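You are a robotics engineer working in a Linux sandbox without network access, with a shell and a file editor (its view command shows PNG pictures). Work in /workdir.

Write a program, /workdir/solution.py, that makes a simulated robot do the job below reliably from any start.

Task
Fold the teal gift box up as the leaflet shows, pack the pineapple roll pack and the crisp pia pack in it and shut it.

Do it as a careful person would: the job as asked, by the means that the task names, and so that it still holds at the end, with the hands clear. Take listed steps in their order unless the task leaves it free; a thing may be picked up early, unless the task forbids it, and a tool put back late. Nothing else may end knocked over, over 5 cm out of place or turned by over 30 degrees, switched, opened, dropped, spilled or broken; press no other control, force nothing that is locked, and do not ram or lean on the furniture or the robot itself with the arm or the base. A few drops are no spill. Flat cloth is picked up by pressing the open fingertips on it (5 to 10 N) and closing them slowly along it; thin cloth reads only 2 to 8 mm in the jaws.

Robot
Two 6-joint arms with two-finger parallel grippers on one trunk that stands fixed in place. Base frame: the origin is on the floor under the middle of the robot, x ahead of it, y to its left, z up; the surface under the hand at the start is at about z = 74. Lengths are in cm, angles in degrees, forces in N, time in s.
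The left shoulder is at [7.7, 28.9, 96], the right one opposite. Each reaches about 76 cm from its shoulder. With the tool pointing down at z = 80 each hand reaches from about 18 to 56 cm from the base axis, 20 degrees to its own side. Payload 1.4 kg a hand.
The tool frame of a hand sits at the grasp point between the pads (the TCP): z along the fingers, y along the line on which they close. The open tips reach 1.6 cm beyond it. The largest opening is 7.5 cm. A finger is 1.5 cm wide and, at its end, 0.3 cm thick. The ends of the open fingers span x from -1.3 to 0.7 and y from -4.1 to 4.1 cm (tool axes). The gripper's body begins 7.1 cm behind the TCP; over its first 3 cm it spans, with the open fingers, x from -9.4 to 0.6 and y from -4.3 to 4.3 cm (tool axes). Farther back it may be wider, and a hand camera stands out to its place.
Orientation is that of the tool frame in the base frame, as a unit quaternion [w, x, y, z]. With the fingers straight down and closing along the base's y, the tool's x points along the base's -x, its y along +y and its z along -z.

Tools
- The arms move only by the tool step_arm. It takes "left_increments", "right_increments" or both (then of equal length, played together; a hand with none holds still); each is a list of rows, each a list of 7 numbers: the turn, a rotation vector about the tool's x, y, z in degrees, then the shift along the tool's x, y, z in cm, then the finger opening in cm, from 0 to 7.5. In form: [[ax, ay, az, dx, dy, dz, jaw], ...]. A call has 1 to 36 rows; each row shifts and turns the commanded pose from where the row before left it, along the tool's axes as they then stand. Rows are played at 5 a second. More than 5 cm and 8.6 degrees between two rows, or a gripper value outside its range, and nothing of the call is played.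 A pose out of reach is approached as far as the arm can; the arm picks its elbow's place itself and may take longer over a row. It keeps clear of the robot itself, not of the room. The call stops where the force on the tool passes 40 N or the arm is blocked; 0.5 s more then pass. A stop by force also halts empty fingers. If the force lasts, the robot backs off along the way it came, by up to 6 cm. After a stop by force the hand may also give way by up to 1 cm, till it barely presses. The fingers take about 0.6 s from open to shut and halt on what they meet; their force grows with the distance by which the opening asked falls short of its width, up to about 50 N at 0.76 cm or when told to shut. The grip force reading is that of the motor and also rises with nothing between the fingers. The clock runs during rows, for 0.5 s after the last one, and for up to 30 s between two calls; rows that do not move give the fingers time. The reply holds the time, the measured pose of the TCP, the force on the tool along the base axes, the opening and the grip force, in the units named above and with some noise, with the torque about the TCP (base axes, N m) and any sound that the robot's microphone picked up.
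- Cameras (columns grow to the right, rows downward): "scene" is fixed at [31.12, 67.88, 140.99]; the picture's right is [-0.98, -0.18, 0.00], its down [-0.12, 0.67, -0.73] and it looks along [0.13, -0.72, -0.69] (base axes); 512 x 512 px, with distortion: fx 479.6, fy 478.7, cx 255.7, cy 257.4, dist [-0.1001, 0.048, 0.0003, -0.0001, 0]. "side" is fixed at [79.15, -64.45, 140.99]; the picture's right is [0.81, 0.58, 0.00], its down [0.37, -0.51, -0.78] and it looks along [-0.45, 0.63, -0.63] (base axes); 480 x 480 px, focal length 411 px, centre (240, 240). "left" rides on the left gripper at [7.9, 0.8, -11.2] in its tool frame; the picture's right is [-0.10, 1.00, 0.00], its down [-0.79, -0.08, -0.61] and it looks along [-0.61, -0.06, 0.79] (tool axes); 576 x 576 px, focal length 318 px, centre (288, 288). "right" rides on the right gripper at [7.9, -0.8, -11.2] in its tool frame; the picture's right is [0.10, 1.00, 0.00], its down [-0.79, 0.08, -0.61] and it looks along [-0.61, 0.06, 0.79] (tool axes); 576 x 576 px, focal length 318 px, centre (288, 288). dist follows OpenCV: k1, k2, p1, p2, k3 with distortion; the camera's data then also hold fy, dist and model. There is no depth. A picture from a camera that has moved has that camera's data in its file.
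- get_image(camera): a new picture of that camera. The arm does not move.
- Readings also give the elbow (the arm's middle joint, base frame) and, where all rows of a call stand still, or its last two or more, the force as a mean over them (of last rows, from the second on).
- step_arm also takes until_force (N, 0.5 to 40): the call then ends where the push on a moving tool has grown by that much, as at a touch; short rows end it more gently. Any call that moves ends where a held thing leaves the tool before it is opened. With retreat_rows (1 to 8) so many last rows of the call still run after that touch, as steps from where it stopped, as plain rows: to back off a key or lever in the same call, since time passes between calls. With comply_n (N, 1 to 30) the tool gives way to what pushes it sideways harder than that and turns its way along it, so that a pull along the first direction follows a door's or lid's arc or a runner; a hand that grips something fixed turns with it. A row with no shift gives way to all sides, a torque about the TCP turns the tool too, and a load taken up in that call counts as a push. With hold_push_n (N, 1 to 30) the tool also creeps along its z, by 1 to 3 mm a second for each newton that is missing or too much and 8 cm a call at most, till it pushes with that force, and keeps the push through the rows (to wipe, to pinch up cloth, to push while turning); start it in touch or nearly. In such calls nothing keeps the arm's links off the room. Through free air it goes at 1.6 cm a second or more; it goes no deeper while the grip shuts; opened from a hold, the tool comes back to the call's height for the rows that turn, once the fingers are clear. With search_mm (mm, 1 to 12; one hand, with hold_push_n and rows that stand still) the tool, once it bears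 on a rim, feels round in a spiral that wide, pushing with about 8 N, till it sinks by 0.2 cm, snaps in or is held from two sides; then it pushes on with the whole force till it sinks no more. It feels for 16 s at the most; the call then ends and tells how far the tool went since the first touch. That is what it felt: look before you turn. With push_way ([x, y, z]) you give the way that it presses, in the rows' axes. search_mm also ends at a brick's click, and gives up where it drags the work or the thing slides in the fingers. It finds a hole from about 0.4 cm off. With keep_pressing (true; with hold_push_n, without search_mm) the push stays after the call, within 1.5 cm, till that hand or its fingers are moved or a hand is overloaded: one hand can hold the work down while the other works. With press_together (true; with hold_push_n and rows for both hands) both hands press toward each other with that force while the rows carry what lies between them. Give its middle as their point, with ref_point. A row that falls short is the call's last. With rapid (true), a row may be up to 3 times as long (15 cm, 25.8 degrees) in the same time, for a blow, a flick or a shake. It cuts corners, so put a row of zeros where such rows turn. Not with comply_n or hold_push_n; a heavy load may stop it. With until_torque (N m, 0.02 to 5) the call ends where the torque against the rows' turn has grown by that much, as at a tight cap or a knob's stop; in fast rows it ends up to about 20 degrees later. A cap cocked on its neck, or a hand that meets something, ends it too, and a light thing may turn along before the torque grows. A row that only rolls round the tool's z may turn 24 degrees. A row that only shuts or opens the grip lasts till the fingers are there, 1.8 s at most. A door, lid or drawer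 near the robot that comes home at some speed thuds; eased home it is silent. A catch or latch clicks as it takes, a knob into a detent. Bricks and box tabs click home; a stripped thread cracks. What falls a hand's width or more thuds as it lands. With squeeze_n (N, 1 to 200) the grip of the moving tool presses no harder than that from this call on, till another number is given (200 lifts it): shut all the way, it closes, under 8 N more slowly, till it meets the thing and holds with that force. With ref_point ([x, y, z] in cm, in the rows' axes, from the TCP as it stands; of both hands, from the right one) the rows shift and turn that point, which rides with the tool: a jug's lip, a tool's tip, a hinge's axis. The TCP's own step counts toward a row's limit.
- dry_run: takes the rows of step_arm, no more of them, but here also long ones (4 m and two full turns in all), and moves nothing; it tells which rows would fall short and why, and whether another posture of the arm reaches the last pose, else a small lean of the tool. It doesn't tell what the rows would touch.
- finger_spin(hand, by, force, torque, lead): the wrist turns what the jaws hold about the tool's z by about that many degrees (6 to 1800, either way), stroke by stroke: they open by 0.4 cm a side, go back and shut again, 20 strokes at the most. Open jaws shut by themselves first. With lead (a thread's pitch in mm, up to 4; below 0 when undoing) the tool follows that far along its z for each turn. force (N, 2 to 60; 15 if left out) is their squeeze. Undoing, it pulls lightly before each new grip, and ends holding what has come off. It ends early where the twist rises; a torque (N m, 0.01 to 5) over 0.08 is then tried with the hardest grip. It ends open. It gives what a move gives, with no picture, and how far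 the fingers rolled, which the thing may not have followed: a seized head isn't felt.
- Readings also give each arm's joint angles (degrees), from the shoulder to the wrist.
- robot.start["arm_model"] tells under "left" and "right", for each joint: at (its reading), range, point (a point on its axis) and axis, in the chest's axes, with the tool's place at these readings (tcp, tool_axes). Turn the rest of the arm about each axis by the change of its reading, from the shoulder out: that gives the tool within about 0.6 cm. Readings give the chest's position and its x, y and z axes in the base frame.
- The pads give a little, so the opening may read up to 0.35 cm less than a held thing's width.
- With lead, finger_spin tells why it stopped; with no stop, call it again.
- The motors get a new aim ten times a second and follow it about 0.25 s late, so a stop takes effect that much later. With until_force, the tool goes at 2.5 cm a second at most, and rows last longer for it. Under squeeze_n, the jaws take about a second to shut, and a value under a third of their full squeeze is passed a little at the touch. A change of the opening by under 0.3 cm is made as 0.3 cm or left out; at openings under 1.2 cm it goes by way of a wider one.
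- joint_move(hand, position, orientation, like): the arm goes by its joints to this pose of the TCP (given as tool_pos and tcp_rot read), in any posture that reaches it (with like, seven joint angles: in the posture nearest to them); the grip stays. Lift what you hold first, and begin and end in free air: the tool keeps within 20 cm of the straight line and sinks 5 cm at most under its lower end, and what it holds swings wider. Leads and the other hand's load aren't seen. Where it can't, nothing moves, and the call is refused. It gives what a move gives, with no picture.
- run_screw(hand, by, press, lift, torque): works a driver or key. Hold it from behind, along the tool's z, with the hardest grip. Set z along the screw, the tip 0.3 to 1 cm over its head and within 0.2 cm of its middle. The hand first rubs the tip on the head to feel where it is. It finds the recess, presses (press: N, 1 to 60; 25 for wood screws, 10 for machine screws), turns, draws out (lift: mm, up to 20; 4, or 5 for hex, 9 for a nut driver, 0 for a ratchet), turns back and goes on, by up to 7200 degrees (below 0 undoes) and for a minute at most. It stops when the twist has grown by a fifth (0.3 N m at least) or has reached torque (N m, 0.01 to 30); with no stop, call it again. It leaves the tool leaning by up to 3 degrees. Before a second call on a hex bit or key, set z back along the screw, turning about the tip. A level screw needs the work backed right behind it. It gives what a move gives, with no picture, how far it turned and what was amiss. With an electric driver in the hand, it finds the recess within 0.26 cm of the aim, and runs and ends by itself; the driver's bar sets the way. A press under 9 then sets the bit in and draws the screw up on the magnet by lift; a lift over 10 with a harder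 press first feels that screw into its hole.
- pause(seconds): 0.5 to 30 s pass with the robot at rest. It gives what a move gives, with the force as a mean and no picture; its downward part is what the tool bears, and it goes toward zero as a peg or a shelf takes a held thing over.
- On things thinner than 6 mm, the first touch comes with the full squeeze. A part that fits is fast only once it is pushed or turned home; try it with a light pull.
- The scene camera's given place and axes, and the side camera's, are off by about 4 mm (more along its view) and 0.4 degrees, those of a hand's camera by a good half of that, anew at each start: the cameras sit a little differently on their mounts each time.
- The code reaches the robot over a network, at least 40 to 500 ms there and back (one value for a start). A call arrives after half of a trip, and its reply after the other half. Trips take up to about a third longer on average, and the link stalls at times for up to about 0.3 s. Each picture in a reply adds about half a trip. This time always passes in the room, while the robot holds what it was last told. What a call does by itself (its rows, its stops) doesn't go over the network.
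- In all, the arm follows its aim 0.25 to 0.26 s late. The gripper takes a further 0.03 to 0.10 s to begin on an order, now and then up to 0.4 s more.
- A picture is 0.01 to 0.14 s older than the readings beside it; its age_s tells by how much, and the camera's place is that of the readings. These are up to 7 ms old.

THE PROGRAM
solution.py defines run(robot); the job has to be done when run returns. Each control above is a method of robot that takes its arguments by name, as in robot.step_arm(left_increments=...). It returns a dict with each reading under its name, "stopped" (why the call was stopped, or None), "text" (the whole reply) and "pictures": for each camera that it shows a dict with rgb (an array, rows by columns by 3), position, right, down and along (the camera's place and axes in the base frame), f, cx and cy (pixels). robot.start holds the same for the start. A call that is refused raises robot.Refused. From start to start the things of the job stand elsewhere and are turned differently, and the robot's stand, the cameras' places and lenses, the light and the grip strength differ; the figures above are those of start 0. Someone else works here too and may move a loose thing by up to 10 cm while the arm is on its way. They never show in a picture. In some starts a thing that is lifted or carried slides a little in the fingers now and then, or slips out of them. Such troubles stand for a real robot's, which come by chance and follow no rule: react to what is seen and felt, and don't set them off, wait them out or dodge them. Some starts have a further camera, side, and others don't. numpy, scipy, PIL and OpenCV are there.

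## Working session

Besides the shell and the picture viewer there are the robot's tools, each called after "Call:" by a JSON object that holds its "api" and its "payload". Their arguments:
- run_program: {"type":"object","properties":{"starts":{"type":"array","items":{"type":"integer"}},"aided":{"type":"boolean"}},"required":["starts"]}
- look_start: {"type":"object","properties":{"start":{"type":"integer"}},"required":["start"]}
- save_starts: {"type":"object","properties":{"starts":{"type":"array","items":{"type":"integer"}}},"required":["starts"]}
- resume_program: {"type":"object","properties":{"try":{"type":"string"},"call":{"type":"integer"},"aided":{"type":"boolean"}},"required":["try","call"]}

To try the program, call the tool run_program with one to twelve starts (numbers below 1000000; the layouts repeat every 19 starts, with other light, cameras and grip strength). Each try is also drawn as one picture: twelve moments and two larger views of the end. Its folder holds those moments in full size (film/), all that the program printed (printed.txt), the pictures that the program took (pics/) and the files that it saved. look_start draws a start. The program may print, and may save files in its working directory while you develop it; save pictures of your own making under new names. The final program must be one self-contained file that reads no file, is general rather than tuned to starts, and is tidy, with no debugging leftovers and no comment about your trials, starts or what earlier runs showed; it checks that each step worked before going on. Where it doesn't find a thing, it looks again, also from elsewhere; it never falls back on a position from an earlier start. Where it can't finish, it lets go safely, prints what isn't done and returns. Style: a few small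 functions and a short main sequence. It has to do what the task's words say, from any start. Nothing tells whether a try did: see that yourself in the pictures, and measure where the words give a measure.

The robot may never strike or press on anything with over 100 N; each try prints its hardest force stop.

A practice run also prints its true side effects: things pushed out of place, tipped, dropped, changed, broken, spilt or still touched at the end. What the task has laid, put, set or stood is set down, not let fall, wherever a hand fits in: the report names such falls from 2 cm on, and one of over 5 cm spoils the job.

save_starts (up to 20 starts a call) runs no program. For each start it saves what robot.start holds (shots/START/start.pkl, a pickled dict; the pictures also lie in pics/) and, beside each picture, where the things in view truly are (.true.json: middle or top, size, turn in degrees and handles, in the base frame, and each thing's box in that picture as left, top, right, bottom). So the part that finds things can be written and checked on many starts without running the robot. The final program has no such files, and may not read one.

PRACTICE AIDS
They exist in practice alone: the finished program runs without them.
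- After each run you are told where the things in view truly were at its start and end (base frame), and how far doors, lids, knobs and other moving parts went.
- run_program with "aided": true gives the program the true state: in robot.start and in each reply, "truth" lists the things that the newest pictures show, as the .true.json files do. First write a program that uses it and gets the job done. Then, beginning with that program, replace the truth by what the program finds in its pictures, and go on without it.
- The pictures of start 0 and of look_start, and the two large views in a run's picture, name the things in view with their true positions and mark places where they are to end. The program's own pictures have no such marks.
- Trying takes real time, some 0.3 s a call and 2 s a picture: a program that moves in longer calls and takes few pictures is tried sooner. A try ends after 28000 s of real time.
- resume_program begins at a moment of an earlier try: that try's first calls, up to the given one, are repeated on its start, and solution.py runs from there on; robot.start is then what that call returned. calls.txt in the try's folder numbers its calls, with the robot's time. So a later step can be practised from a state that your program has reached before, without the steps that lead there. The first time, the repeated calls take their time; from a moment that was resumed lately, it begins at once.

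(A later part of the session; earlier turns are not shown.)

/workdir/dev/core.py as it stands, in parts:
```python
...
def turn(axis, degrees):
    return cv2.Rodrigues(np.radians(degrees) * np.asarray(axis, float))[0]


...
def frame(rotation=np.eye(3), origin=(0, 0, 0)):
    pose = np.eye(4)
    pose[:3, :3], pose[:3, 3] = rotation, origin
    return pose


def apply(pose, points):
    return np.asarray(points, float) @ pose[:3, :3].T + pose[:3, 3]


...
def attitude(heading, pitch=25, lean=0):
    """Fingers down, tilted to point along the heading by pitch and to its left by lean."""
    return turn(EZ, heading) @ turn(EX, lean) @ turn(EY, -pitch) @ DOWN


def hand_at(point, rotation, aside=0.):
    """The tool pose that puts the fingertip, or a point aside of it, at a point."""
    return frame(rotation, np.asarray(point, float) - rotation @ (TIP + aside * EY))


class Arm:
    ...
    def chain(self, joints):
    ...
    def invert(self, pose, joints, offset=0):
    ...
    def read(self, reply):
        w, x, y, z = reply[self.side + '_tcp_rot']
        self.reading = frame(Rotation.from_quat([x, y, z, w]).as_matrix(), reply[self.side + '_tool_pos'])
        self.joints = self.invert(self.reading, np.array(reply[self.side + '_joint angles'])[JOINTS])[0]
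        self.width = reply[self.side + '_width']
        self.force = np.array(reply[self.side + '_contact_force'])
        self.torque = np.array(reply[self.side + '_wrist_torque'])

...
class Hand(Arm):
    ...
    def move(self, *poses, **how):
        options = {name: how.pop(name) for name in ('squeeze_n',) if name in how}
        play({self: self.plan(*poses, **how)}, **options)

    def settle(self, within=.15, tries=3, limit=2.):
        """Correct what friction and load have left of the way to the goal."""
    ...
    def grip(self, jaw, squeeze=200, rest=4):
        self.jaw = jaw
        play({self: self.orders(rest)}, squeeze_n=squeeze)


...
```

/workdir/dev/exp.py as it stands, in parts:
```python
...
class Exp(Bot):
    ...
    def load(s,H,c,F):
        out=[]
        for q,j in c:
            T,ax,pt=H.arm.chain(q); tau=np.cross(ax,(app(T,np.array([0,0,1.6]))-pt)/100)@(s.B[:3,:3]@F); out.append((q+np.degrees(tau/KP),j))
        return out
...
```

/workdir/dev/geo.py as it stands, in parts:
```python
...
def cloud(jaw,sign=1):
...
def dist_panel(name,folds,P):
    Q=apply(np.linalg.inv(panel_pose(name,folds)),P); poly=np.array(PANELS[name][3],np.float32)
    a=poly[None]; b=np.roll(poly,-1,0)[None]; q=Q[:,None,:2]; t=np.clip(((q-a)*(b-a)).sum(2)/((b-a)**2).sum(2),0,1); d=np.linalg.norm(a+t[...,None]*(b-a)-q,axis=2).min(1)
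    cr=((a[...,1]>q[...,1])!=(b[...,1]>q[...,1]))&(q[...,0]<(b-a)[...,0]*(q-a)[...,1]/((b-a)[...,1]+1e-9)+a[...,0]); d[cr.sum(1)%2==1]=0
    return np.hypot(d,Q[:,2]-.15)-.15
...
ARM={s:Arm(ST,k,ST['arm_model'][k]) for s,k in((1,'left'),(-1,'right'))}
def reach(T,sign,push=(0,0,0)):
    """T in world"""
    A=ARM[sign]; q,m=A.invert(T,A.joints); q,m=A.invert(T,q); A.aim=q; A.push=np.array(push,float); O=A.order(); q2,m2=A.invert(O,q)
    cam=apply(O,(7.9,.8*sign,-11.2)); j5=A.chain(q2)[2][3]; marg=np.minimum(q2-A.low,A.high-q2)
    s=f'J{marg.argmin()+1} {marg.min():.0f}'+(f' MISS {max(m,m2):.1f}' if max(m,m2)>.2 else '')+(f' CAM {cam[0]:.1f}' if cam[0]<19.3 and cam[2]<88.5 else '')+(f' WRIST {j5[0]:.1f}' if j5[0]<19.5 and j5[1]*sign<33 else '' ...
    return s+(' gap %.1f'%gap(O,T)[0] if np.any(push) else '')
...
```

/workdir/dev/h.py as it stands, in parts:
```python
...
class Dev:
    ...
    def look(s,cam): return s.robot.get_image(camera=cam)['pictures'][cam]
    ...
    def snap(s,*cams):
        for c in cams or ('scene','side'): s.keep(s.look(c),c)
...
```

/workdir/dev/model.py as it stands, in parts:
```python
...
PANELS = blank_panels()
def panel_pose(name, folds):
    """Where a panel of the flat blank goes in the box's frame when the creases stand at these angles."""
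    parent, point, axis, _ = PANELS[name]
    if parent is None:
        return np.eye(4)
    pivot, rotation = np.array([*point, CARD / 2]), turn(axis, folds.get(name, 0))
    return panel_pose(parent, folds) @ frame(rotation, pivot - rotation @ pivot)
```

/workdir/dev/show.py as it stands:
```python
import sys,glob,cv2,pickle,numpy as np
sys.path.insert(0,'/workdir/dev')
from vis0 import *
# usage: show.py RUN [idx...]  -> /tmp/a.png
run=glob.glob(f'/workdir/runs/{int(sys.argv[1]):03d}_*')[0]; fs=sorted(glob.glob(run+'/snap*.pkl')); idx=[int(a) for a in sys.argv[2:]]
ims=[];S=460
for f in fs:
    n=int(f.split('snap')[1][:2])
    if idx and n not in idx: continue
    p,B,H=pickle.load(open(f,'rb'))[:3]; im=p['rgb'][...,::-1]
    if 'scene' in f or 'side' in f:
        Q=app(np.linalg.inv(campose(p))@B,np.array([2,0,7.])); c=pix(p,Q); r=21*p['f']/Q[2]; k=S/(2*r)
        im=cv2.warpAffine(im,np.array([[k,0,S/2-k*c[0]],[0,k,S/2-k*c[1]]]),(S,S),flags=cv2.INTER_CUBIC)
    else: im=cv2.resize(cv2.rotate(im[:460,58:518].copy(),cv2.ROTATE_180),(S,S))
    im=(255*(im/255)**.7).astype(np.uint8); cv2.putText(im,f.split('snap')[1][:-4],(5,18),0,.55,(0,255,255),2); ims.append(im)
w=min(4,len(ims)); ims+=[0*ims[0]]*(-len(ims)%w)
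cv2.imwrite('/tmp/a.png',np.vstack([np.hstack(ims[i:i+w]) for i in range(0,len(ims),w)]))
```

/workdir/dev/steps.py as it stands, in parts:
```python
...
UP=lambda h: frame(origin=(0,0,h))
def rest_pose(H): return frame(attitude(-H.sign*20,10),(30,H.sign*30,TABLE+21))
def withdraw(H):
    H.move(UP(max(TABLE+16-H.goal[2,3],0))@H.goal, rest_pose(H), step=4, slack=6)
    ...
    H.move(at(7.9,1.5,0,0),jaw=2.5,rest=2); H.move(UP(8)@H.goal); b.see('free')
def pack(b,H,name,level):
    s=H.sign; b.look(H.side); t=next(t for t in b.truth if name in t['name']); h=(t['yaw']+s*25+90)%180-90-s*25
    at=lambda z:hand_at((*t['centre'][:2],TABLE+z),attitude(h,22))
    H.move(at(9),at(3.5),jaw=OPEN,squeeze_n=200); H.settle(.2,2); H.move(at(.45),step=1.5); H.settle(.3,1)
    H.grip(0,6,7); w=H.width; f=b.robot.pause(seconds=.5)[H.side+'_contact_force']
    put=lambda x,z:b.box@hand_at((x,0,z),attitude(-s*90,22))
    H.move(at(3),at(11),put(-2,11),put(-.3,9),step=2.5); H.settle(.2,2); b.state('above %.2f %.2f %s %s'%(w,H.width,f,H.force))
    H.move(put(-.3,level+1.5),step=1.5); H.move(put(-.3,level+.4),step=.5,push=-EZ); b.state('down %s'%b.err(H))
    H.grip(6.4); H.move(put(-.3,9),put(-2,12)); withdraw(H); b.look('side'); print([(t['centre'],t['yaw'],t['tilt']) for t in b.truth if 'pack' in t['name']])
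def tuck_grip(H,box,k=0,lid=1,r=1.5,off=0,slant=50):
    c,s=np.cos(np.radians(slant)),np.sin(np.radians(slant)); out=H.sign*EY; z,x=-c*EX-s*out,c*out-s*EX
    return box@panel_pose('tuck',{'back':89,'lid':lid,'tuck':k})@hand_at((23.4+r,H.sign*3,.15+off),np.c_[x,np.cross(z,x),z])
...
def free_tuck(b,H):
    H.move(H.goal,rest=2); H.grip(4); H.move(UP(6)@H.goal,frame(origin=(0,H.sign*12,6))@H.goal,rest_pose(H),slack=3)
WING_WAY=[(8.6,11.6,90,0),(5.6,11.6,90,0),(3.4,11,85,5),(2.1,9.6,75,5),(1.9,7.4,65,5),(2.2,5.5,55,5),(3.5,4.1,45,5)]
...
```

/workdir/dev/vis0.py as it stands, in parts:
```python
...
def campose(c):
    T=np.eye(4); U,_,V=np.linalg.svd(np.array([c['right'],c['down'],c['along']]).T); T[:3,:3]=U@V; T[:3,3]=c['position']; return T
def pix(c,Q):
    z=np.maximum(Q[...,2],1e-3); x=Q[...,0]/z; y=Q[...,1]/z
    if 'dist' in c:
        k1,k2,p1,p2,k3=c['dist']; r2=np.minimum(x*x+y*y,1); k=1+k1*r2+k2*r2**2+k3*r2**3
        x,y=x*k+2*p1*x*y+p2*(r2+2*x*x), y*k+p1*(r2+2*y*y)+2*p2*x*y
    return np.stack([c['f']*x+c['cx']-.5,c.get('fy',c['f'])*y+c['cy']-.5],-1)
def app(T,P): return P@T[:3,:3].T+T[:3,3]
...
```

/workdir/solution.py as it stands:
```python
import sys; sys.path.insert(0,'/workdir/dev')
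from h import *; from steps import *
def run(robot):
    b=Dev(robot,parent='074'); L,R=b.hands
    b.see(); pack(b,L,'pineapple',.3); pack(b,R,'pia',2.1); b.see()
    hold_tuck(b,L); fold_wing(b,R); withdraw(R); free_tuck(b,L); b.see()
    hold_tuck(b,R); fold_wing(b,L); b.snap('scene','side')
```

Call:
{"api": "resume_program", "payload": {"try": "074_start0", "call": 236, "aided": true}}

```text
start 0: the program crashed; ended at 467 s after 32 calls; force stops 0; side effects: none; picture: runs/075_start0/film.png
truly, at the start (base frame, cm): teal gift box middle [40.6, -2.6, 74.1], turned -77.0 degrees; pineapple roll pack middle [43.1, 26.3, 74.9], turned -55.0 degrees; teal gift box inside top [41.0, -2.5, 74.3], turned -77.0 degrees; crisp pia pack middle [38.5, -33.0, 74.9], turned 35.0 degrees; teal gift box right front ear middle [34.4, -14.9, 74.1], turned to -0.0 degrees (shut 90.0, open 0.0); teal gift box left front ear middle [29.7, 5.8, 74.1], turned to -0.0 degrees (shut 90.0, open 0.0); teal gift box left wall top middle [37.3, 11.8, 74.1], turned to 0.0 degrees (shut 90.0, open 0.0); teal gift box right outer wall middle [43.1, -13.7, 74.1], turned to -0.0 degrees (shut 90.0, open 0.0); teal gift box left outer wall middle [38.1, 8.5, 74.1], turned to -0.0 degrees (shut 90.0, open 0.0); teal gift box left inner wall middle [36.6, 15.0, 74.1], turned to 0.0 degrees (shut 90.0, open 0.0); teal gift box right wall top middle [43.9, -17.0, 74.1], turned to 0.0 degrees (shut 90.0, open 0.0); teal gift box right inner wall middle [44.6, -20.3, 74.1], turned to 0.0 degrees (shut 90.0, open 0.0); teal gift box front wall middle [31.9, -4.6, 74.1], turned to 0.0 degrees (shut 90.0, open 0.0); teal gift box right back ear middle [51.6, -11.0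, 74.1], turned to 0.0 degrees (shut 90.0, open 0.0); teal gift box left back ear middle [46.9, 9.7, 74.1], turned to 0.0 degrees (shut 90.0, open 0.0); teal gift box back wall middle [49.4, -0.6, 74.1], turned to -0.0 degrees (shut 90.0, open 0.0)
truly, at the end (base frame, cm): teal gift box middle [41.7, 1.2, 74.1], turned -89.0 degrees; pineapple roll pack middle [40.5, 1.8, 75.2], turned -85.0 degrees; teal gift box inside top [42.1, 1.2, 74.3], turned -89.0 degrees; crisp pia pack middle [43.6, 2.3, 76.8], turned 95.0 degrees; teal gift box left lid wing middle [47.0, 10.6, 86.1], turned to 15.4 degrees (shut 90.0, open 0.0); teal gift box left wall top middle [41.5, 9.2, 80.3], turned to 82.0 degrees (shut 90.0, open 0.0); teal gift box right lid wing middle [48.0, -8.2, 86.1], turned to -1.2 degrees (shut 90.0, open 0.0); teal gift box right wall top middle [41.8, -6.8, 80.3], turned to 82.0 degrees (shut 90.0, open 0.0); teal gift box left outer wall middle [41.5, 9.5, 77.2], turned to 89.6 degrees (shut 90.0, open 0.0); teal gift box left inner wall middle [41.5, 8.8, 77.3], turned to 97.2 degrees (shut 90.0, open 0.0); teal gift box right outer wall middle [41.8, -7.2, 77.2], turned to 89.6 degrees (shut 90.0, open 0.0); teal gift box right inner wall middle [41.8, -6.5, 77.3], turned to 97.3 degrees (shut 90.0, open 0.0); teal gift box right back ear middle [45.1, -6.8, 77.1], turned to 89.5 degrees (shut 90.0, open 0.0); teal gift box tuck flap middle [48.0, 1.3, 94.4], turned to -1.4 degrees (shut 90.0, open 0.0); teal gift box front wall middle [35.7, 1.1, 77.2], turned to 89.4 degrees (shut 90.0, open 0.0); teal gift box lid middle [47.8, 1.3, 86.0], turned to -0.2 degrees (shut 90.0, open 0.0)
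truly, parts that move: teal gift box right front ear turns from 90 (shut) to 0 (open) degrees: -0 at the start, -0 to 90 on the way, 89.5 at the end; teal gift box left front ear turns from 90 (shut) to 0 (open) degrees: -0 at the start, -0 to 90.9 on the way, 89.5 at the end; teal gift box left wall top turns from 90 (shut) to 0 (open) degrees: 0 at the start, 0 to 97.9 on the way, 82 at the end; teal gift box right outer wall turns from 90 (shut) to 0 (open) degrees: -0 at the start, -0 to 90.4 on the way, 89.6 at the end; teal gift box left outer wall turns from 90 (shut) to 0 (open) degrees: -0 at the start, -0 to 90.5 on the way, 89.6 at the end; teal gift box left inner wall turns from 90 (shut) to 0 (open) degrees: 0 at the start, 0 to 99 on the way, 97.2 at the end; teal gift box right wall top turns from 90 (shut) to 0 (open) degrees: 0 at the start, 0 to 98.5 on the way, 82 at the end; teal gift box right inner wall turns from 90 (shut) to 0 (open) degrees: 0 at the start, 0 to 107.2 on the way, 97.3 at the end
resume 414.0 414.0
#237  ([41.7, 2.1, 74.1], 5.0, 0) LFe=90 RFe=90 LBe=90 LO=90 LT=82 LI=97 RO=90 RT=82 RI=97 LW=12
#245 above 4.27 4.27 [1.2, 0.9, 1.7] [-1.2  1.  -2.5] ([42.3, 0.8, 74.1], 0.0, 0) F=89 B=89 LFe=90 LBe=90 LO=90 LT=82 LI=97 RT=82 RI=97 LW=15
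#247 down [ 0.94 -0.28 -0.11] ([42.2, 1.0, 74.1], -1.0, 0) F=89 B=89 LFe=90 RFe=90 LBe=90 RBe=90 LO=90 LT=82 LI=97 RO=90 RT=82 RI=97
[([42.0, 2.3, 75.2], -84.0, 0), ([38.5, -33.0, 74.9], 35.0, 0)]
#261 above 5.10 5.10 [-1.0, 1.1, 2.7] [-5.2 -3.3 -1.6] ([41.6, 1.3, 74.1], 0.0, 0) F=89 B=89 LFe=90 LBe=90 LO=90 LT=82 LI=97 RT=82 RI=97 LW=15
#263 down [1.8  1.24 1.98] ([41.6, 1.2, 74.4], 1.0, 3) F=89 B=89 LFe=90 LBe=90 RBe=90 LO=90 LT=82 LI=97 RT=82 RI=97 lid=-2 LW=15
[([40.5, 1.8, 75.2], -85.0, 0), ([43.6, 2.3, 76.8], 95.0, 46)]
#268  ([41.7, 1.2, 74.1], 1.0, 0) LFe=90 RFe=90 LBe=90 RBe=90 LO=90 LT=82 LI=97 RO=90 RT=82 RI=97 LW=15
Traceback (most recent call last):
  File "solution.py", line 6, in run
    hold_tuck(b,L); fold_wing(b,R); withdraw(R); free_tuck(b,L); b.see()
    ~~~~~~~~~^^^^^
  File "/workdir/dev/steps.py", line 163, in hold_tuck
    H.move(frame(origin=(0,H.sign*12,0))@at(r=7),at(r=7),jaw=5,squeeze_n=200); H.move(at(),step=1.5); H.settle(.3,1)
    ~~~~~~^^^^^^^^^^^^^^^^^^^^^^^^^^^^^^^^^^^^^^^^^^^^^^^^^^^^^^^^^^^^^^^^^^^
  File "/workdir/dev/core.py", line 172, in move
    play({self: self.plan(*poses, **how)}, **options)
                ~~~~~~~~~^^^^^^^^^^^^^^^
  File "/workdir/dev/core.py", line 160, in plan
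    aim = self.solve(blend(goal, pose, share), aim, slack)
  File "/workdir/dev/core.py", line 106, in solve
    raise Trouble(f'the {self.side} hand cannot reach {np.round(pose[:3, 3])}')
core.Trouble: the left hand cannot reach [ 48.  17. 100.]
```

View /workdir/runs/075_start0/film.png

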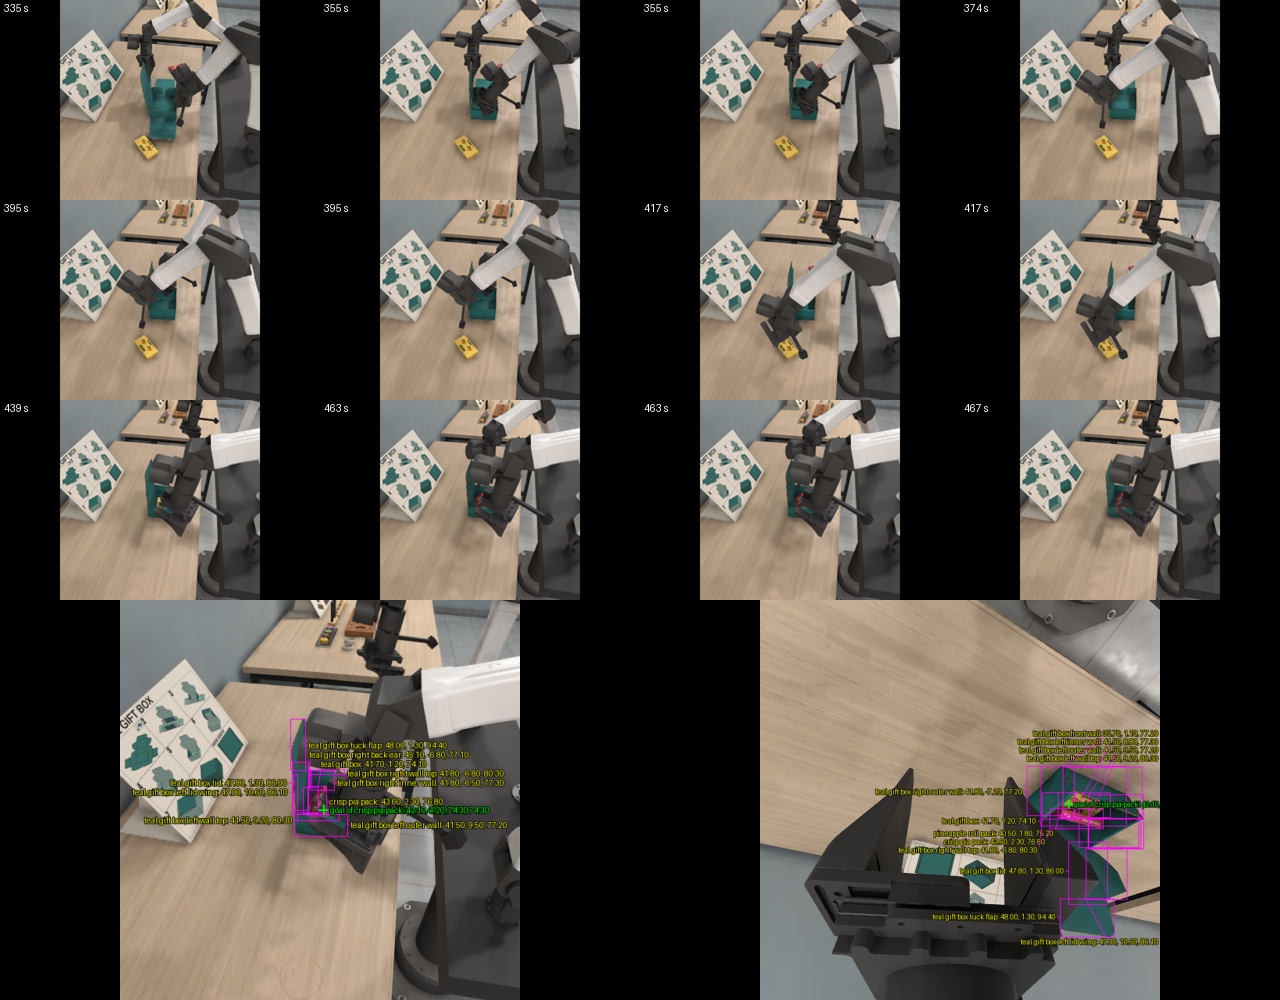

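```bash
cd /workdir; cat runs/075_start0/log.txt | cut -c1-170; ls runs/075_start0/film
```

```text
239 416.9 [([-0.5, 0.4, 0.4], 7.51, [4.4, 24.5, 3.3], [0.7, 1.3]), ([0.5, 0.1, -2.0], 2.51, [-14.9, -31.1, 19.7], [0.8, 1.6])] ['l']
240 417.8 [([-4.2, 0.0, -0.2], 7.51, [4.9, 24.6, 3.5], [0.3, 0.8]), ([0.0, -0.1, -2.3], 2.51, [-14.9, -31.1, 19.7], [0.8, 1.6])] ['l']
241 419.2 [([0.2, -0.5, 1.7], 7.51, [4.8, 24.6, 0.5], [0.8, 0.7]), ([-0.9, 0.9, -1.2], 2.51, [-14.9, -31.1, 19.7], [0.8, 1.6])] ['l']
242 423.0 [([1.8, -0.2, 2.0], 4.27, [4.8, 24.6, 0.3], [0.7, 0.7]), ([-0.4, 0.9, -2.8], 2.51, [-15.0, -31.1, 19.7], [0.8, 1.6])] ['l']
244 428.6 [([-4.4, 2.8, -0.4], 4.27, [-0.4, 0.1, 8.9], [1.0, 2.1]), ([0.7, 0.6, -1.5], 2.51, [-15.0, -31.1, 19.7], [0.8, 1.6])] ['l']
245 429.6 [([-1.2, 1.0, -2.5], 4.27, [-0.2, -0.1, 9.0], [1.9, 3.5]), ([-0.2, 0.8, -2.3], 2.51, [-15.0, -31.1, 19.7], [0.8, 1.6])] ['l']
246 431.4 [([0.3, 0.0, 2.6], 4.27, [2.0, -1.6, 4.1], [4.1, 6.8]), ([0.5, 1.5, -1.5], 2.51, [-15.0, -31.1, 19.7], [0.8, 1.6])] ['l']
247 432.7 [([0.8, -0.5, 2.2], 4.27, [0.6, -0.4, 0.6], [1.7, 3.5]), ([0.8, 0.9, -2.8], 2.51, [-15.0, -31.1, 19.7], [0.8, 1.6])] ['l']
248 434.3 [([1.0, -0.7, 0.2], 6.37, [0.5, -0.4, 0.6], [1.7, 3.4]), ([-0.5, 0.6, -1.6], 2.51, [-15.0, -31.1, 19.7], [0.8, 1.6])] ['l']
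249 436.3 [([3.4, -1.4, 0.1], 6.37, [-2.4, 0.1, 11.5], [1.0, 0.6]), ([1.1, 0.6, -2.7], 2.51, [-15.0, -31.1, 19.7], [0.8, 1.6])] ['l']
250 439.3 [([2.2, -1.2, 1.0], 6.37, [-9.6, 29.0, 19.7], [0.8, 1.3]), ([0.2, 0.4, -1.5], 2.51, [-15.0, -31.1, 19.7], [0.8, 1.6])] ['l']
253 441.6 [([3.5, -1.1, 1.6], 6.37, [-9.7, 29.0, 19.6], [0.7, 1.2]), ([0.6, 0.7, 1.4], 7.48, [-6.5, -34.8, 3.3], [0.5, 0.7])] ['r']
254 442.6 [([2.1, -0.6, 1.1], 6.37, [-9.7, 29.0, 19.6], [0.7, 1.2]), ([-0.5, 0.3, -1.9], 7.48, [-6.0, -34.6, 3.6], [1.7, 2.7])] ['r']
255 443.6 [([2.3, -0.3, 1.1], 6.37, [-9.7, 29.0, 19.6], [0.7, 1.2]), ([-2.1, 1.5, -1.7], 7.48, [-6.2, -34.7, 3.6], [1.1, 1.5])] ['r']
256 444.9 [([2.5, 0.2, 2.1], 6.37, [-9.7, 29.0, 19.6], [0.7, 1.2]), ([0.8, 1.3, 2.0], 7.48, [-6.3, -34.7, 0.4], [0.7, 1.0])] ['r']
257 448.5 [([2.6, -0.1, 1.8], 6.37, [-9.7, 29.0, 19.6], [0.7, 1.2]), ([-1.4, 1.3, 1.9], 5.1, [-6.3, -34.7, 0.3], [0.6, 1.2])] ['r']
259 454.7 [([2.7, -1.1, 1.1], 6.37, [-9.7, 29.0, 19.6], [0.7, 1.2]), ([-5.3, -3.2, -0.1], 5.1, [-0.0, 0.1, 9.0], [0.6, 0.6])] ['r']
260 455.9 [([2.0, 0.3, 0.3], 6.37, [-9.7, 29.0, 19.6], [0.7, 1.2]), ([-4.7, -3.3, -1.3], 5.1, [-0.5, -0.1, 9.1], [0.4, 1.3])] ['r']
261 456.9 [([2.5, -0.9, 0.7], 6.37, [-9.7, 29.0, 19.6], [0.7, 1.2]), ([-5.2, -3.3, -1.6], 5.1, [-0.3, 0.0, 9.0], [0.8, 1.5])] ['r']
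262 458.5 [([2.8, 0.3, 0.8], 6.37, [-9.7, 29.0, 19.6], [0.7, 1.2]), ([-0.2, -0.6, 3.1], 5.1, [0.8, 0.6, 4.9], [2.7, 4.2])] ['r']
263 459.9 [([3.4, -0.5, 1.1], 6.37, [-9.7, 29.0, 19.6], [0.7, 1.2]), ([-0.7, -0.2, 2.8], 5.1, [1.6, 1.1, 4.5], [4.3, 7.1])] ['r']
264 461.5 [([3.1, -0.7, 2.4], 6.37, [-9.7, 29.0, 19.6], [0.7, 1.2]), ([0.5, 0.0, 2.4], 6.4, [0.4, 0.2, 2.6], [1.9, 3.4])] ['r']
265 463.2 [([3.6, -1.4, 1.8], 6.37, [-9.7, 29.0, 19.6], [0.7, 1.2]), ([3.6, 1.8, 0.1], 6.4, [-2.2, -0.1, 11.6], [1.0, 0.7])] ['r']
266 466.4 [([3.8, -0.6, 1.4], 6.37, [-9.7, 29.0, 19.6], [0.7, 1.2]), ([3.2, 1.7, 0.9], 6.4, [-14.9, -31.1, 19.7], [0.7, 1.5])] ['r']
00_335s.png
01_355s.png
02_355s.png
03_374s.png
04_395s.png
05_395s.png
06_417s.png
07_417s.png
08_439s.png
09_463s.png
10_463s.png
11_467s.png
```

```bash
cd /workdir
cat > /tmp/t.py <<E
from geo import *
from vis0 import *
A=ARM[1]; T,ax,pv=A.chain(A.joints); print(apply(np.linalg.inv(T),pv), ax@T[:3,:3])
ims=[]
for st,cam in (0,'scene'),(0,'side'),(3,'scene'):
    S=pickle.load(open(f'/workdir/shots/{st}/start.pkl','rb')); p=S['pictures'][cam]; im=cv2.resize(p['rgb'][...,::-1],None,fx=2,fy=2,interpolation=cv2.INTER_CUBIC); im=(255*(im/255)**.7).astype(np.uint8)
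    for k in 'left','right':
        A=Arm(S,k,S['arm_model'][k]); T,ax,pv=A.chain(A.joints)
        for P,r in list(zip(pv[2:],(5,4.5,4.5,3.3))):
            Q=app(np.linalg.inv(campose(p)),P); c=2*pix(p,Q); cv2.circle(im,tuple(c.astype(int).tolist()),int(2*r*p['f']/Q[2]),(0,0,255),1); cv2.circle(im,tuple(c.astype(int).tolist()),2,(0,255,255),-1)
    ims.append(im[:700,260:960] if cam=='scene' else im[:700,:700])
cv2.imwrite('/tmp/a.png',np.hstack(ims[:2]))
E
dev/py /tmp/t.py
```

```text
[[ 25.   18.3   3.8]
 [ 23.4  17.3  -0.3]
 [ 17.1  13.2 -25.6]
 [ -4.4  -0.1 -24. ]
 [ -7.8  -2.1 -16.6]
 [ -4.4   0.  -13.1]] [[-0.  -0.   1. ]
 [-0.5  0.9 -0. ]
 [-0.5  0.9 -0. ]
 [-0.5  0.9 -0. ]
 [-0.9 -0.5 -0. ]
 [-0.  -0.  -1. ]]
```

View /tmp/a.png

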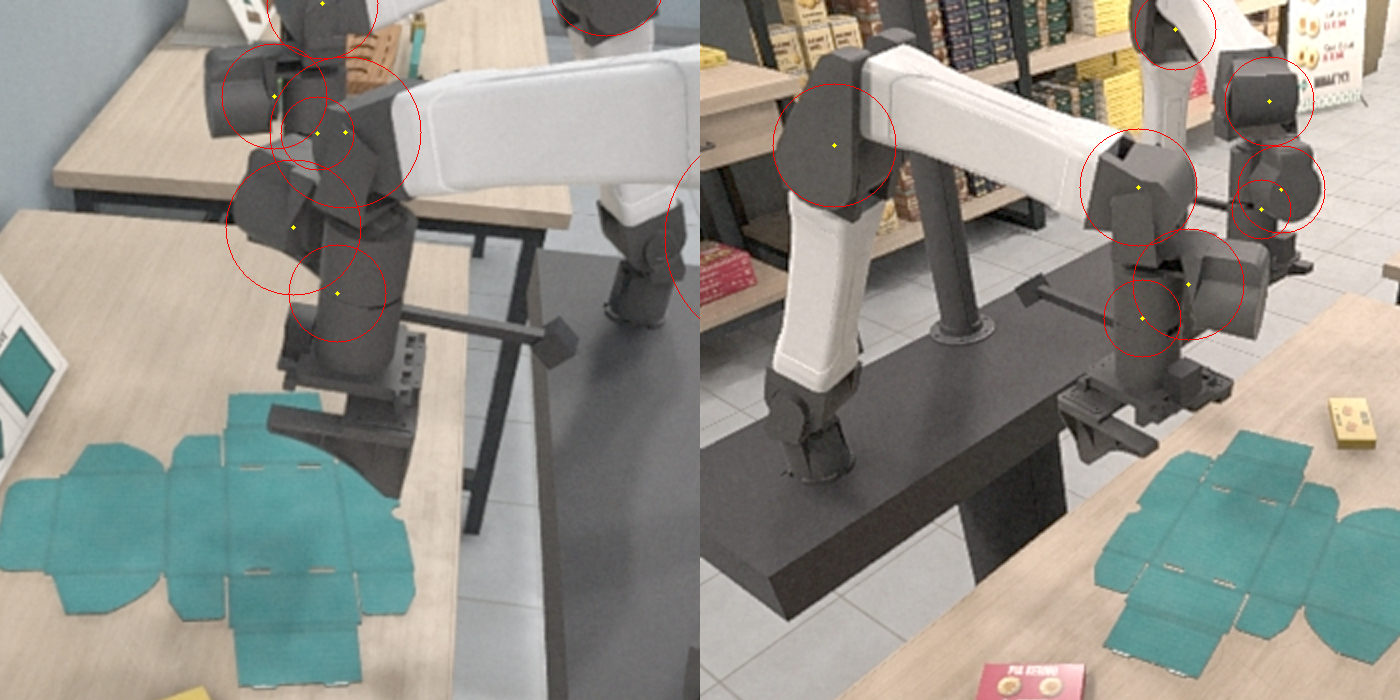

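```bash
cd /workdir; cat >> dev/geo.py <<'E'
def tube(a,b,r,d=.9):
    a,b=np.array(a,float),np.array(b,float); n=np.linalg.norm(b-a); z=(b-a)/n; x=np.cross(z,EX if abs(z[0])<.9 else EY); x/=np.linalg.norm(x); y=np.cross(z,x)
    A=np.arange(0,6.28,d/r); ring=np.outer(np.cos(A),x)+np.outer(np.sin(A),y)
    return np.vstack([a+t*z+r*ring for t in np.linspace(0,n,int(n/d)+2)]+[e+k*r*ring for e in (a,b) for k in (.3,.65)])
def links(A,q):
    T,ax,pv=A.chain(q); c=pv[5]+ax[5]*((pv[4]-pv[5])@ax[5]); o=pv[4]-c; o/=np.linalg.norm(o)
    return {'housing':tube(c+3*o,c+9.7*o,3.6),'wrist':tube(pv[3]-4*ax[3],pv[3]+4*ax[3],3.7),'forearm':tube(pv[3],pv[2]+5*EZ,3.7,1.5)}
def clear_all(box,T,jaw,sign,folds,lim=1.,skip=('tip',)):
    """T in world"""
    A=ARM[sign]; q=A.invert(T,A.invert(T,A.joints)[0])[0]; inv=np.linalg.inv(box); out=[]
    C={k:apply(inv@T,P) for k,P in cloud(jaw,sign).items()}; C.update({k:apply(inv,P) for k,P in links(A,q).items()})
    for part,P in C.items():
        if part in skip: continue
        if P[:,2].min()<lim and part not in('tip','finger'): out.append(f'{part}/table {P[:,2].min():.1f}')
        for n in PANELS:
            if part in('tip','finger') and np.allclose(panel_pose(n,folds),np.eye(4)): continue
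            d=dist_panel(n,folds,P).min()
            if d<lim: out.append(f'{part}/{n} {d:.1f}')
    return ', '.join(out+[reach(T,sign)])
TRAY={'back':89,'lid':1,'front':88,'left wing':14,'right wing':3,**{f'{s} {p}':a for s in('left','right') for p,a in(('front ear',90),('back ear',90),('outer',90),('top',82),('inner',97))}}
E
cat > /tmp/t.py <<E
from geo import *
box=frame(turn(EZ,3),(41.7,2,74))
for s in 1,-1:
  for pitch,x in (22,-.3),(35,-1),(42,-1):
    for z in 9,4.5,.7:
        print(s,pitch,z,clear_all(box,box@hand_at((x,0,z),attitude(-s*90,pitch)),6.2,s,TRAY,1.5))
E
dev/py /tmp/t.py
```

```text
1 22 9 finger/lid 1.1, finger/tuck 1.1, J4 42
1 22 4.5 finger/lid 1.1, finger/right wing 1.4, housing/tuck -0.1, J4 50
1 22 0.7 finger/front 1.0, finger/lid 1.1, finger/right wing 1.4, housing/lid -0.0, housing/tuck -0.1, J4 57
1 35 9 J5 57
1 35 4.5 finger/front 1.1, housing/tuck -0.1, J5 57
1 35 0.7 finger/front 0.2, body/front 1.5, housing/lid 0.0, housing/tuck -0.1, J5 57
1 42 9 J5 51
1 42 4.5 finger/front 1.0, housing/tuck -0.0, J5 51
1 42 0.7 finger/front 0.1, body/front 1.0, housing/lid -0.0, housing/tuck -0.1, housing/left wing 0.5, J5 51
-1 22 9 finger/lid 1.1, finger/tuck 1.1, J4 37
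-1 22 4.5 finger/lid 1.1, finger/left wing 1.4, housing/tuck -0.1, J4 45
-1 22 0.7 finger/front 1.0, finger/lid 1.1, finger/left wing 1.4, housing/lid -0.1, housing/tuck -0.1, J4 51
-1 35 9 J4 53
-1 35 4.5 finger/front 1.1, housing/tuck -0.1, J5 56
-1 35 0.7 finger/front 0.2, body/front 1.5, housing/lid -0.1, housing/tuck -0.1, J5 56
-1 42 9 J5 50
-1 42 4.5 finger/front 1.0, housing/tuck -0.1, J5 50
-1 42 0.7 finger/front 0.1, body/front 1.0, housing/lid -0.1, housing/tuck -0.1, housing/right wing 0.4, J5 50
```

```bash
cd /workdir
python3 - <<'E'
s=open('dev/steps.py').read()
a=s.index('def pack('); b=s.index('def tuck_grip')
s=s[:a]+'''def pack(b,H,name,level,squeeze=4):
    s=H.sign; b.see(cam=H.side); t=next(t for t in b.truth if name in t['name']); h=(t['yaw']-s*10+90)%180-90+s*10
    at=lambda z:frame(turn(EZ,h),(*t['centre'][:2],TABLE))@hand_at((-1.4,0,z),attitude(0,31))
    H.move(at(9),at(3.5),jaw=OPEN,squeeze_n=200); H.settle(.2,2); H.move(at(.45),step=1.5); H.settle(.3,1)
    H.grip(0,squeeze,7); w=H.width; f=b.last[H.side+'_gripper_force']; b.snap(H.side)
    put=lambda x,y,z:b.box@hand_at((x-1.4,s*y,z),attitude(0,31))
    H.move(at(3),at(11),put(-3,16,11),put(-3,0,10),put(.2,0,8),step=2.5); H.settle(.2,2); b.see('above %.2f %.2f %s %s'%(w,H.width,f,H.force))
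    H.move(put(.2,0,level+1.5),step=1.5); H.move(put(.4,0,level+.4),step=.5,push=-EZ); b.see('down %s'%b.err(H))
    H.grip(6.4); H.move(put(.4,0,7),put(-3,0,11),put(-3,16,13)); withdraw(H); b.look('side'); print([(t['centre'],t['yaw'],t['tilt']) for t in b.truth if 'pack' in t['name']])
'''+s[b:]
s=s.replace("H.move(frame(origin=(0,H.sign*12,0))@at(r=7),at(r=7),jaw=5,squeeze_n=200); H.move(at(),step=1.5); H.settle(.3,1)","H.move(frame(origin=(-6,H.sign*13,0))@at(r=2),frame(origin=7*H.sign*b.box[:3,1])@at(r=2),jaw=5,squeeze_n=200,slack=2); H.move(at(),step=1.5); H.settle(.3,1)")
s=s.replace("H.move(UP(6)@H.goal,frame(origin=(0,H.sign*12,6))@H.goal,rest_pose(H),slack=3)","H.move(frame(origin=7*H.sign*b.box[:3,1]+2*EZ)@H.goal,frame(origin=(-6,H.sign*14,2))@H.goal,rest_pose(H),slack=3)")
open('dev/steps.py','w').write(s)
E
cat > /tmp/t.py <<E
from geo import *
from steps import *
box=frame(turn(EZ,3),(41.7,2,74))
for s in 1,-1:
    H=type('H',(),{'sign':s})
    for z in 8,4,.7: print(s,z,clear_all(box,box@hand_at((-1.1,0,z),attitude(0,31)),6.4,s,TRAY,1.5))
    print('tuck',clear_all(box,tuck_grip(H,box),5,s,TRAY,1.5))
    w='left wing' if s>0 else 'right wing'
    for (x,y,hd,ln),a in zip(WING_WAY,(10,10,35,60,90,120,150)):
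        print('wing',a,clear_all(box,box@hand_at((x,s*y,12.3),attitude(-s*hd,57,s*ln)),0,s,{**TRAY,w:a},1.2))
E
dev/py /tmp/t.py
```

```text
1 8 J4 59
1 4 J5 63
1 0.7 finger/front 1.3, J5 63
tuck J5 40
wing 10 J5 29
wing 10 finger/left wing -0.1, J5 29
wing 35 finger/left wing -0.1, J5 32
wing 60 finger/left wing -0.1, J5 40
wing 90 finger/left wing -0.1, J3 39
wing 120 finger/left wing 0.1, J3 37
wing 150 finger/left wing 0.2, J3 40
-1 8 J4 57
-1 4 J5 64
-1 0.7 finger/front 1.3, J5 64
tuck J4 35
wing 10 J5 29
wing 10 finger/right wing -0.1, J5 29
wing 35 finger/right wing -0.1, J5 32
wing 60 finger/right wing -0.1, J5 40
wing 90 finger/right wing -0.1, J3 47
wing 120 finger/right wing 0.1, J3 45
wing 150 finger/right wing 0.2, J3 47
```

```bash
cd /workdir; dev/py dev/fake.py 074 236
```

```text
ok 299  call 293 {'hands': 2.8}
```

Call:
{"api": "resume_program", "payload": {"try": "074_start0", "call": 236, "aided": true}}

```text
start 0: the program ran to its end; ended at 553 s after 78 calls; force stops 0; side effects: gift mailer flap is still touched; picture: runs/076_start0/film.png
truly, at the start (base frame, cm): teal gift box middle [40.6, -2.6, 74.1], turned -77.0 degrees; pineapple roll pack middle [43.1, 26.3, 74.9], turned -55.0 degrees; teal gift box inside top [41.0, -2.5, 74.3], turned -77.0 degrees; crisp pia pack middle [38.5, -33.0, 74.9], turned 35.0 degrees; teal gift box right front ear middle [34.4, -14.9, 74.1], turned to -0.0 degrees (shut 90.0, open 0.0); teal gift box left front ear middle [29.7, 5.8, 74.1], turned to -0.0 degrees (shut 90.0, open 0.0); teal gift box left wall top middle [37.3, 11.8, 74.1], turned to 0.0 degrees (shut 90.0, open 0.0); teal gift box right outer wall middle [43.1, -13.7, 74.1], turned to -0.0 degrees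 (shut 90.0, open 0.0); teal gift box left outer wall middle [38.1, 8.5, 74.1], turned to -0.0 degrees (shut 90.0, open 0.0); teal gift box left inner wall middle [36.6, 15.0, 74.1], turned to 0.0 degrees (shut 90.0, open 0.0); teal gift box right wall top middle [43.9, -17.0, 74.1], turned to 0.0 degrees (shut 90.0, open 0.0); teal gift box right inner wall middle [44.6, -20.3, 74.1], turned to 0.0 degrees (shut 90.0, open 0.0); teal gift box front wall middle [31.9, -4.6, 74.1], turned to 0.0 degrees (shut 90.0, open 0.0); teal gift box right back ear middle [51.6, -11.0, 74.1], turned to 0.0 degrees (shut 90.0, open 0.0); teal gift box left back ear middle [46.9, 9.7, 74.1], turned to 0.0 degrees (shut 90.0, open 0.0); teal gift box back wall middle [49.4, -0.6, 74.1], turned to -0.0 degrees (shut 90.0, open 0.0)
truly, at the end (base frame, cm): pineapple roll pack middle [41.6, 2.2, 75.2], turned 4.0 degrees; teal gift box inside top [42.0, 2.1, 74.3], turned -85.0 degrees; crisp pia pack middle [41.5, 2.1, 77.0], turned 5.0 degrees; teal gift box tuck flap middle [48.0, 2.6, 94.4], turned to 2.3 degrees (shut 90.0, open 0.0); teal gift box lid middle [47.8, 2.6, 86.0], turned to -1.6 degrees (shut 90.0, open 0.0); teal gift box right lid wing middle [46.1, -4.8, 86.2], turned to 88.0 degrees (shut 90.0, open 0.0); teal gift box left lid wing middle [44.9, 9.6, 86.2], turned to 89.4 degrees (shut 90.0, open 0.0); teal gift box left wall top middle [41.0, 10.1, 80.3], turned to 82.0 degrees (shut 90.0, open 0.0); teal gift box left outer wall middle [41.0, 10.4, 77.2], turned to 89.6 degrees (shut 90.0, open 0.0); teal gift box left inner wall middle [41.0, 9.7, 77.4], turned to 97.2 degrees (shut 90.0, open 0.0); teal gift box right wall top middle [42.3, -5.9, 80.3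], turned to 82.0 degrees (shut 90.0, open 0.0); teal gift box back wall middle [47.5, 2.6, 77.2], turned to 89.6 degrees (shut 90.0, open 0.0); teal gift box right inner wall middle [42.3, -5.5, 77.4], turned to 97.3 degrees (shut 90.0, open 0.0); teal gift box right outer wall middle [42.3, -6.2, 77.2], turned to 89.6 degrees (shut 90.0, open 0.0); teal gift box front wall middle [35.7, 1.6, 77.2], turned to 89.5 degrees (shut 90.0, open 0.0); gift box leaflet middle [80.5, -3.1, 87.3], turned -90.0 degrees
truly, parts that move: teal gift box right front ear turns from 90 (shut) to 0 (open) degrees: -0 at the start, -0 to 89.5 on the way, 89.5 at the end; teal gift box left front ear turns from 90 (shut) to 0 (open) degrees: -0 at the start, -0 to -0 on the way, -0 at the end; teal gift box left wall top turns from 90 (shut) to 0 (open) degrees: 0 at the start, 0 to 82 on the way, 82 at the end; teal gift box right outer wall turns from 90 (shut) to 0 (open) degrees: -0 at the start, -0 to 89.6 on the way, 89.6 at the end; teal gift box left outer wall turns from 90 (shut) to 0 (open) degrees: -0 at the start, -0 to 89.6 on the way, 89.6 at the end; teal gift box left inner wall turns from 90 (shut) to 0 (open) degrees: 0 at the start, 0 to 97.2 on the way, 97.2 at the end; teal gift box right wall top turns from 90 (shut) to 0 (open) degrees: 0 at the start, 0 to 82 on the way, 82 at the end; teal gift box right inner wall turns from 90 (shut) to 0 (open) degrees: 0 at the start, 0 to 97.3 on the way, 97.3 at the end
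resume 414.0 414.0
#237  ([41.7, 2.1, 74.1], 5.0, 0) F=89 RFe=90 LO=90 LT=82 LI=97 RO=90 RT=82 RI=97 LW=12
#238  ([41.7, 2.1, 74.1], 5.0, 0) F=89 RFe=90 LO=90 LT=82 LI=97 RO=90 RT=82 RI=97 LW=12
#248 above 4.43 4.43 4.0 [-1.1  0.7  0.6] ([41.7, 2.1, 74.1], 5.0, 0) F=89 B=89 RFe=90 LO=90 LT=82 LI=97 RO=90 RT=82 RI=97 LW=12
#251 down [-0.29  0.1   0.2 ] ([41.7, 2.1, 74.1], 5.0, 0) F=89 B=89 RFe=90 LO=90 LT=82 LI=97 RO=90 RT=82 RI=97 LW=12
[([41.6, 2.1, 75.2], 5.0, 0), ([38.5, -33.0, 74.9], 35.0, 0)]
#256  ([41.7, 2.1, 74.1], 5.0, 0) F=89 RFe=90 LO=90 LT=82 LI=97 RO=90 RT=82 RI=97 LW=12
#266 above 5.08 5.08 6.0 [-2.6 -3.8  0.7] ([41.7, 2.1, 74.1], 5.0, 0) F=89 B=89 RFe=90 LO=90 LT=82 LI=97 RO=90 RT=82 RI=97 LW=12
#269 down [-0.34 -0.16 -0.09] ([41.7, 2.1, 74.1], 5.0, 0) F=89 B=89 RFe=90 LO=90 LT=82 LI=97 RO=90 RT=82 RI=97 LW=12
[([41.6, 2.1, 75.2], 5.0, 0), ([41.5, 2.1, 77.0], 5.0, 0)]
#274  ([41.7, 2.1, 74.1], 5.0, 0) F=89 RFe=90 LO=90 LT=82 LI=97 RO=90 RT=82 RI=97 LW=12
#280 held 0.22 [0.54 0.13 0.03] ([41.7, 2.1, 74.2], 5.0, 0) F=89 B=89 LO=90 LT=82 LI=97 RO=90 RT=82 RI=97 LW=12 tk=3
#284 wing 90 [-0.51  0.44 -0.12] ([41.6, 2.1, 74.2], 4.0, 0) F=89 B=90 RFe=90 LT=82 LI=97 RO=90 RT=82 RI=97 LW=12 RW=107 tk=2
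#289 over [-0.01 -0.   -0.03] ([41.7, 2.0, 74.2], 5.0, 1) F=89 B=90 RFe=90 LT=82 LI=97 RO=90 RT=82 RI=97 LW=12 RW=153 tk=3
#291 out ([41.7, 2.0, 74.2], 5.0, 1) B=90 RFe=90 LO=90 LT=82 LI=97 RO=90 RT=82 RI=97 LW=12 RW=88 tk=3
#296  ([41.7, 2.0, 74.1], 5.0, 0) F=89 RFe=90 LO=90 LT=82 LI=97 RO=90 RT=82 RI=97 LW=12 RW=88
#301 held 0.22 [-0.11  0.06  0.12] ([41.6, 2.1, 74.2], 5.0, 0) F=89 B=90 RFe=90 LT=82 LI=97 RO=90 RT=82 RI=97 LW=12 RW=88
#305 wing 90 [-0.63 -0.63 -0.12] ([41.6, 2.1, 74.2], 5.0, 0) F=89 B=90 LO=90 LT=82 LI=97 RO=90 RT=82 RI=97 LW=107 RW=88
#310 over [ 0.08  0.17 -0.17] ([41.6, 2.1, 74.2], 5.0, 1) F=89 B=90 LO=90 LT=82 LI=97 RO=90 RT=82 RI=97 LW=155 RW=88 tk=2
#312 out ([41.6, 2.1, 74.2], 5.0, 0) F=90 B=90 LO=90 LT=82 LI=97 RO=90 RT=82 RI=97 lid=-2 LW=89 RW=88 tk=2
```

```bash
cd /workdir
python3 dev/show.py 76
```

```text
(no output)
```

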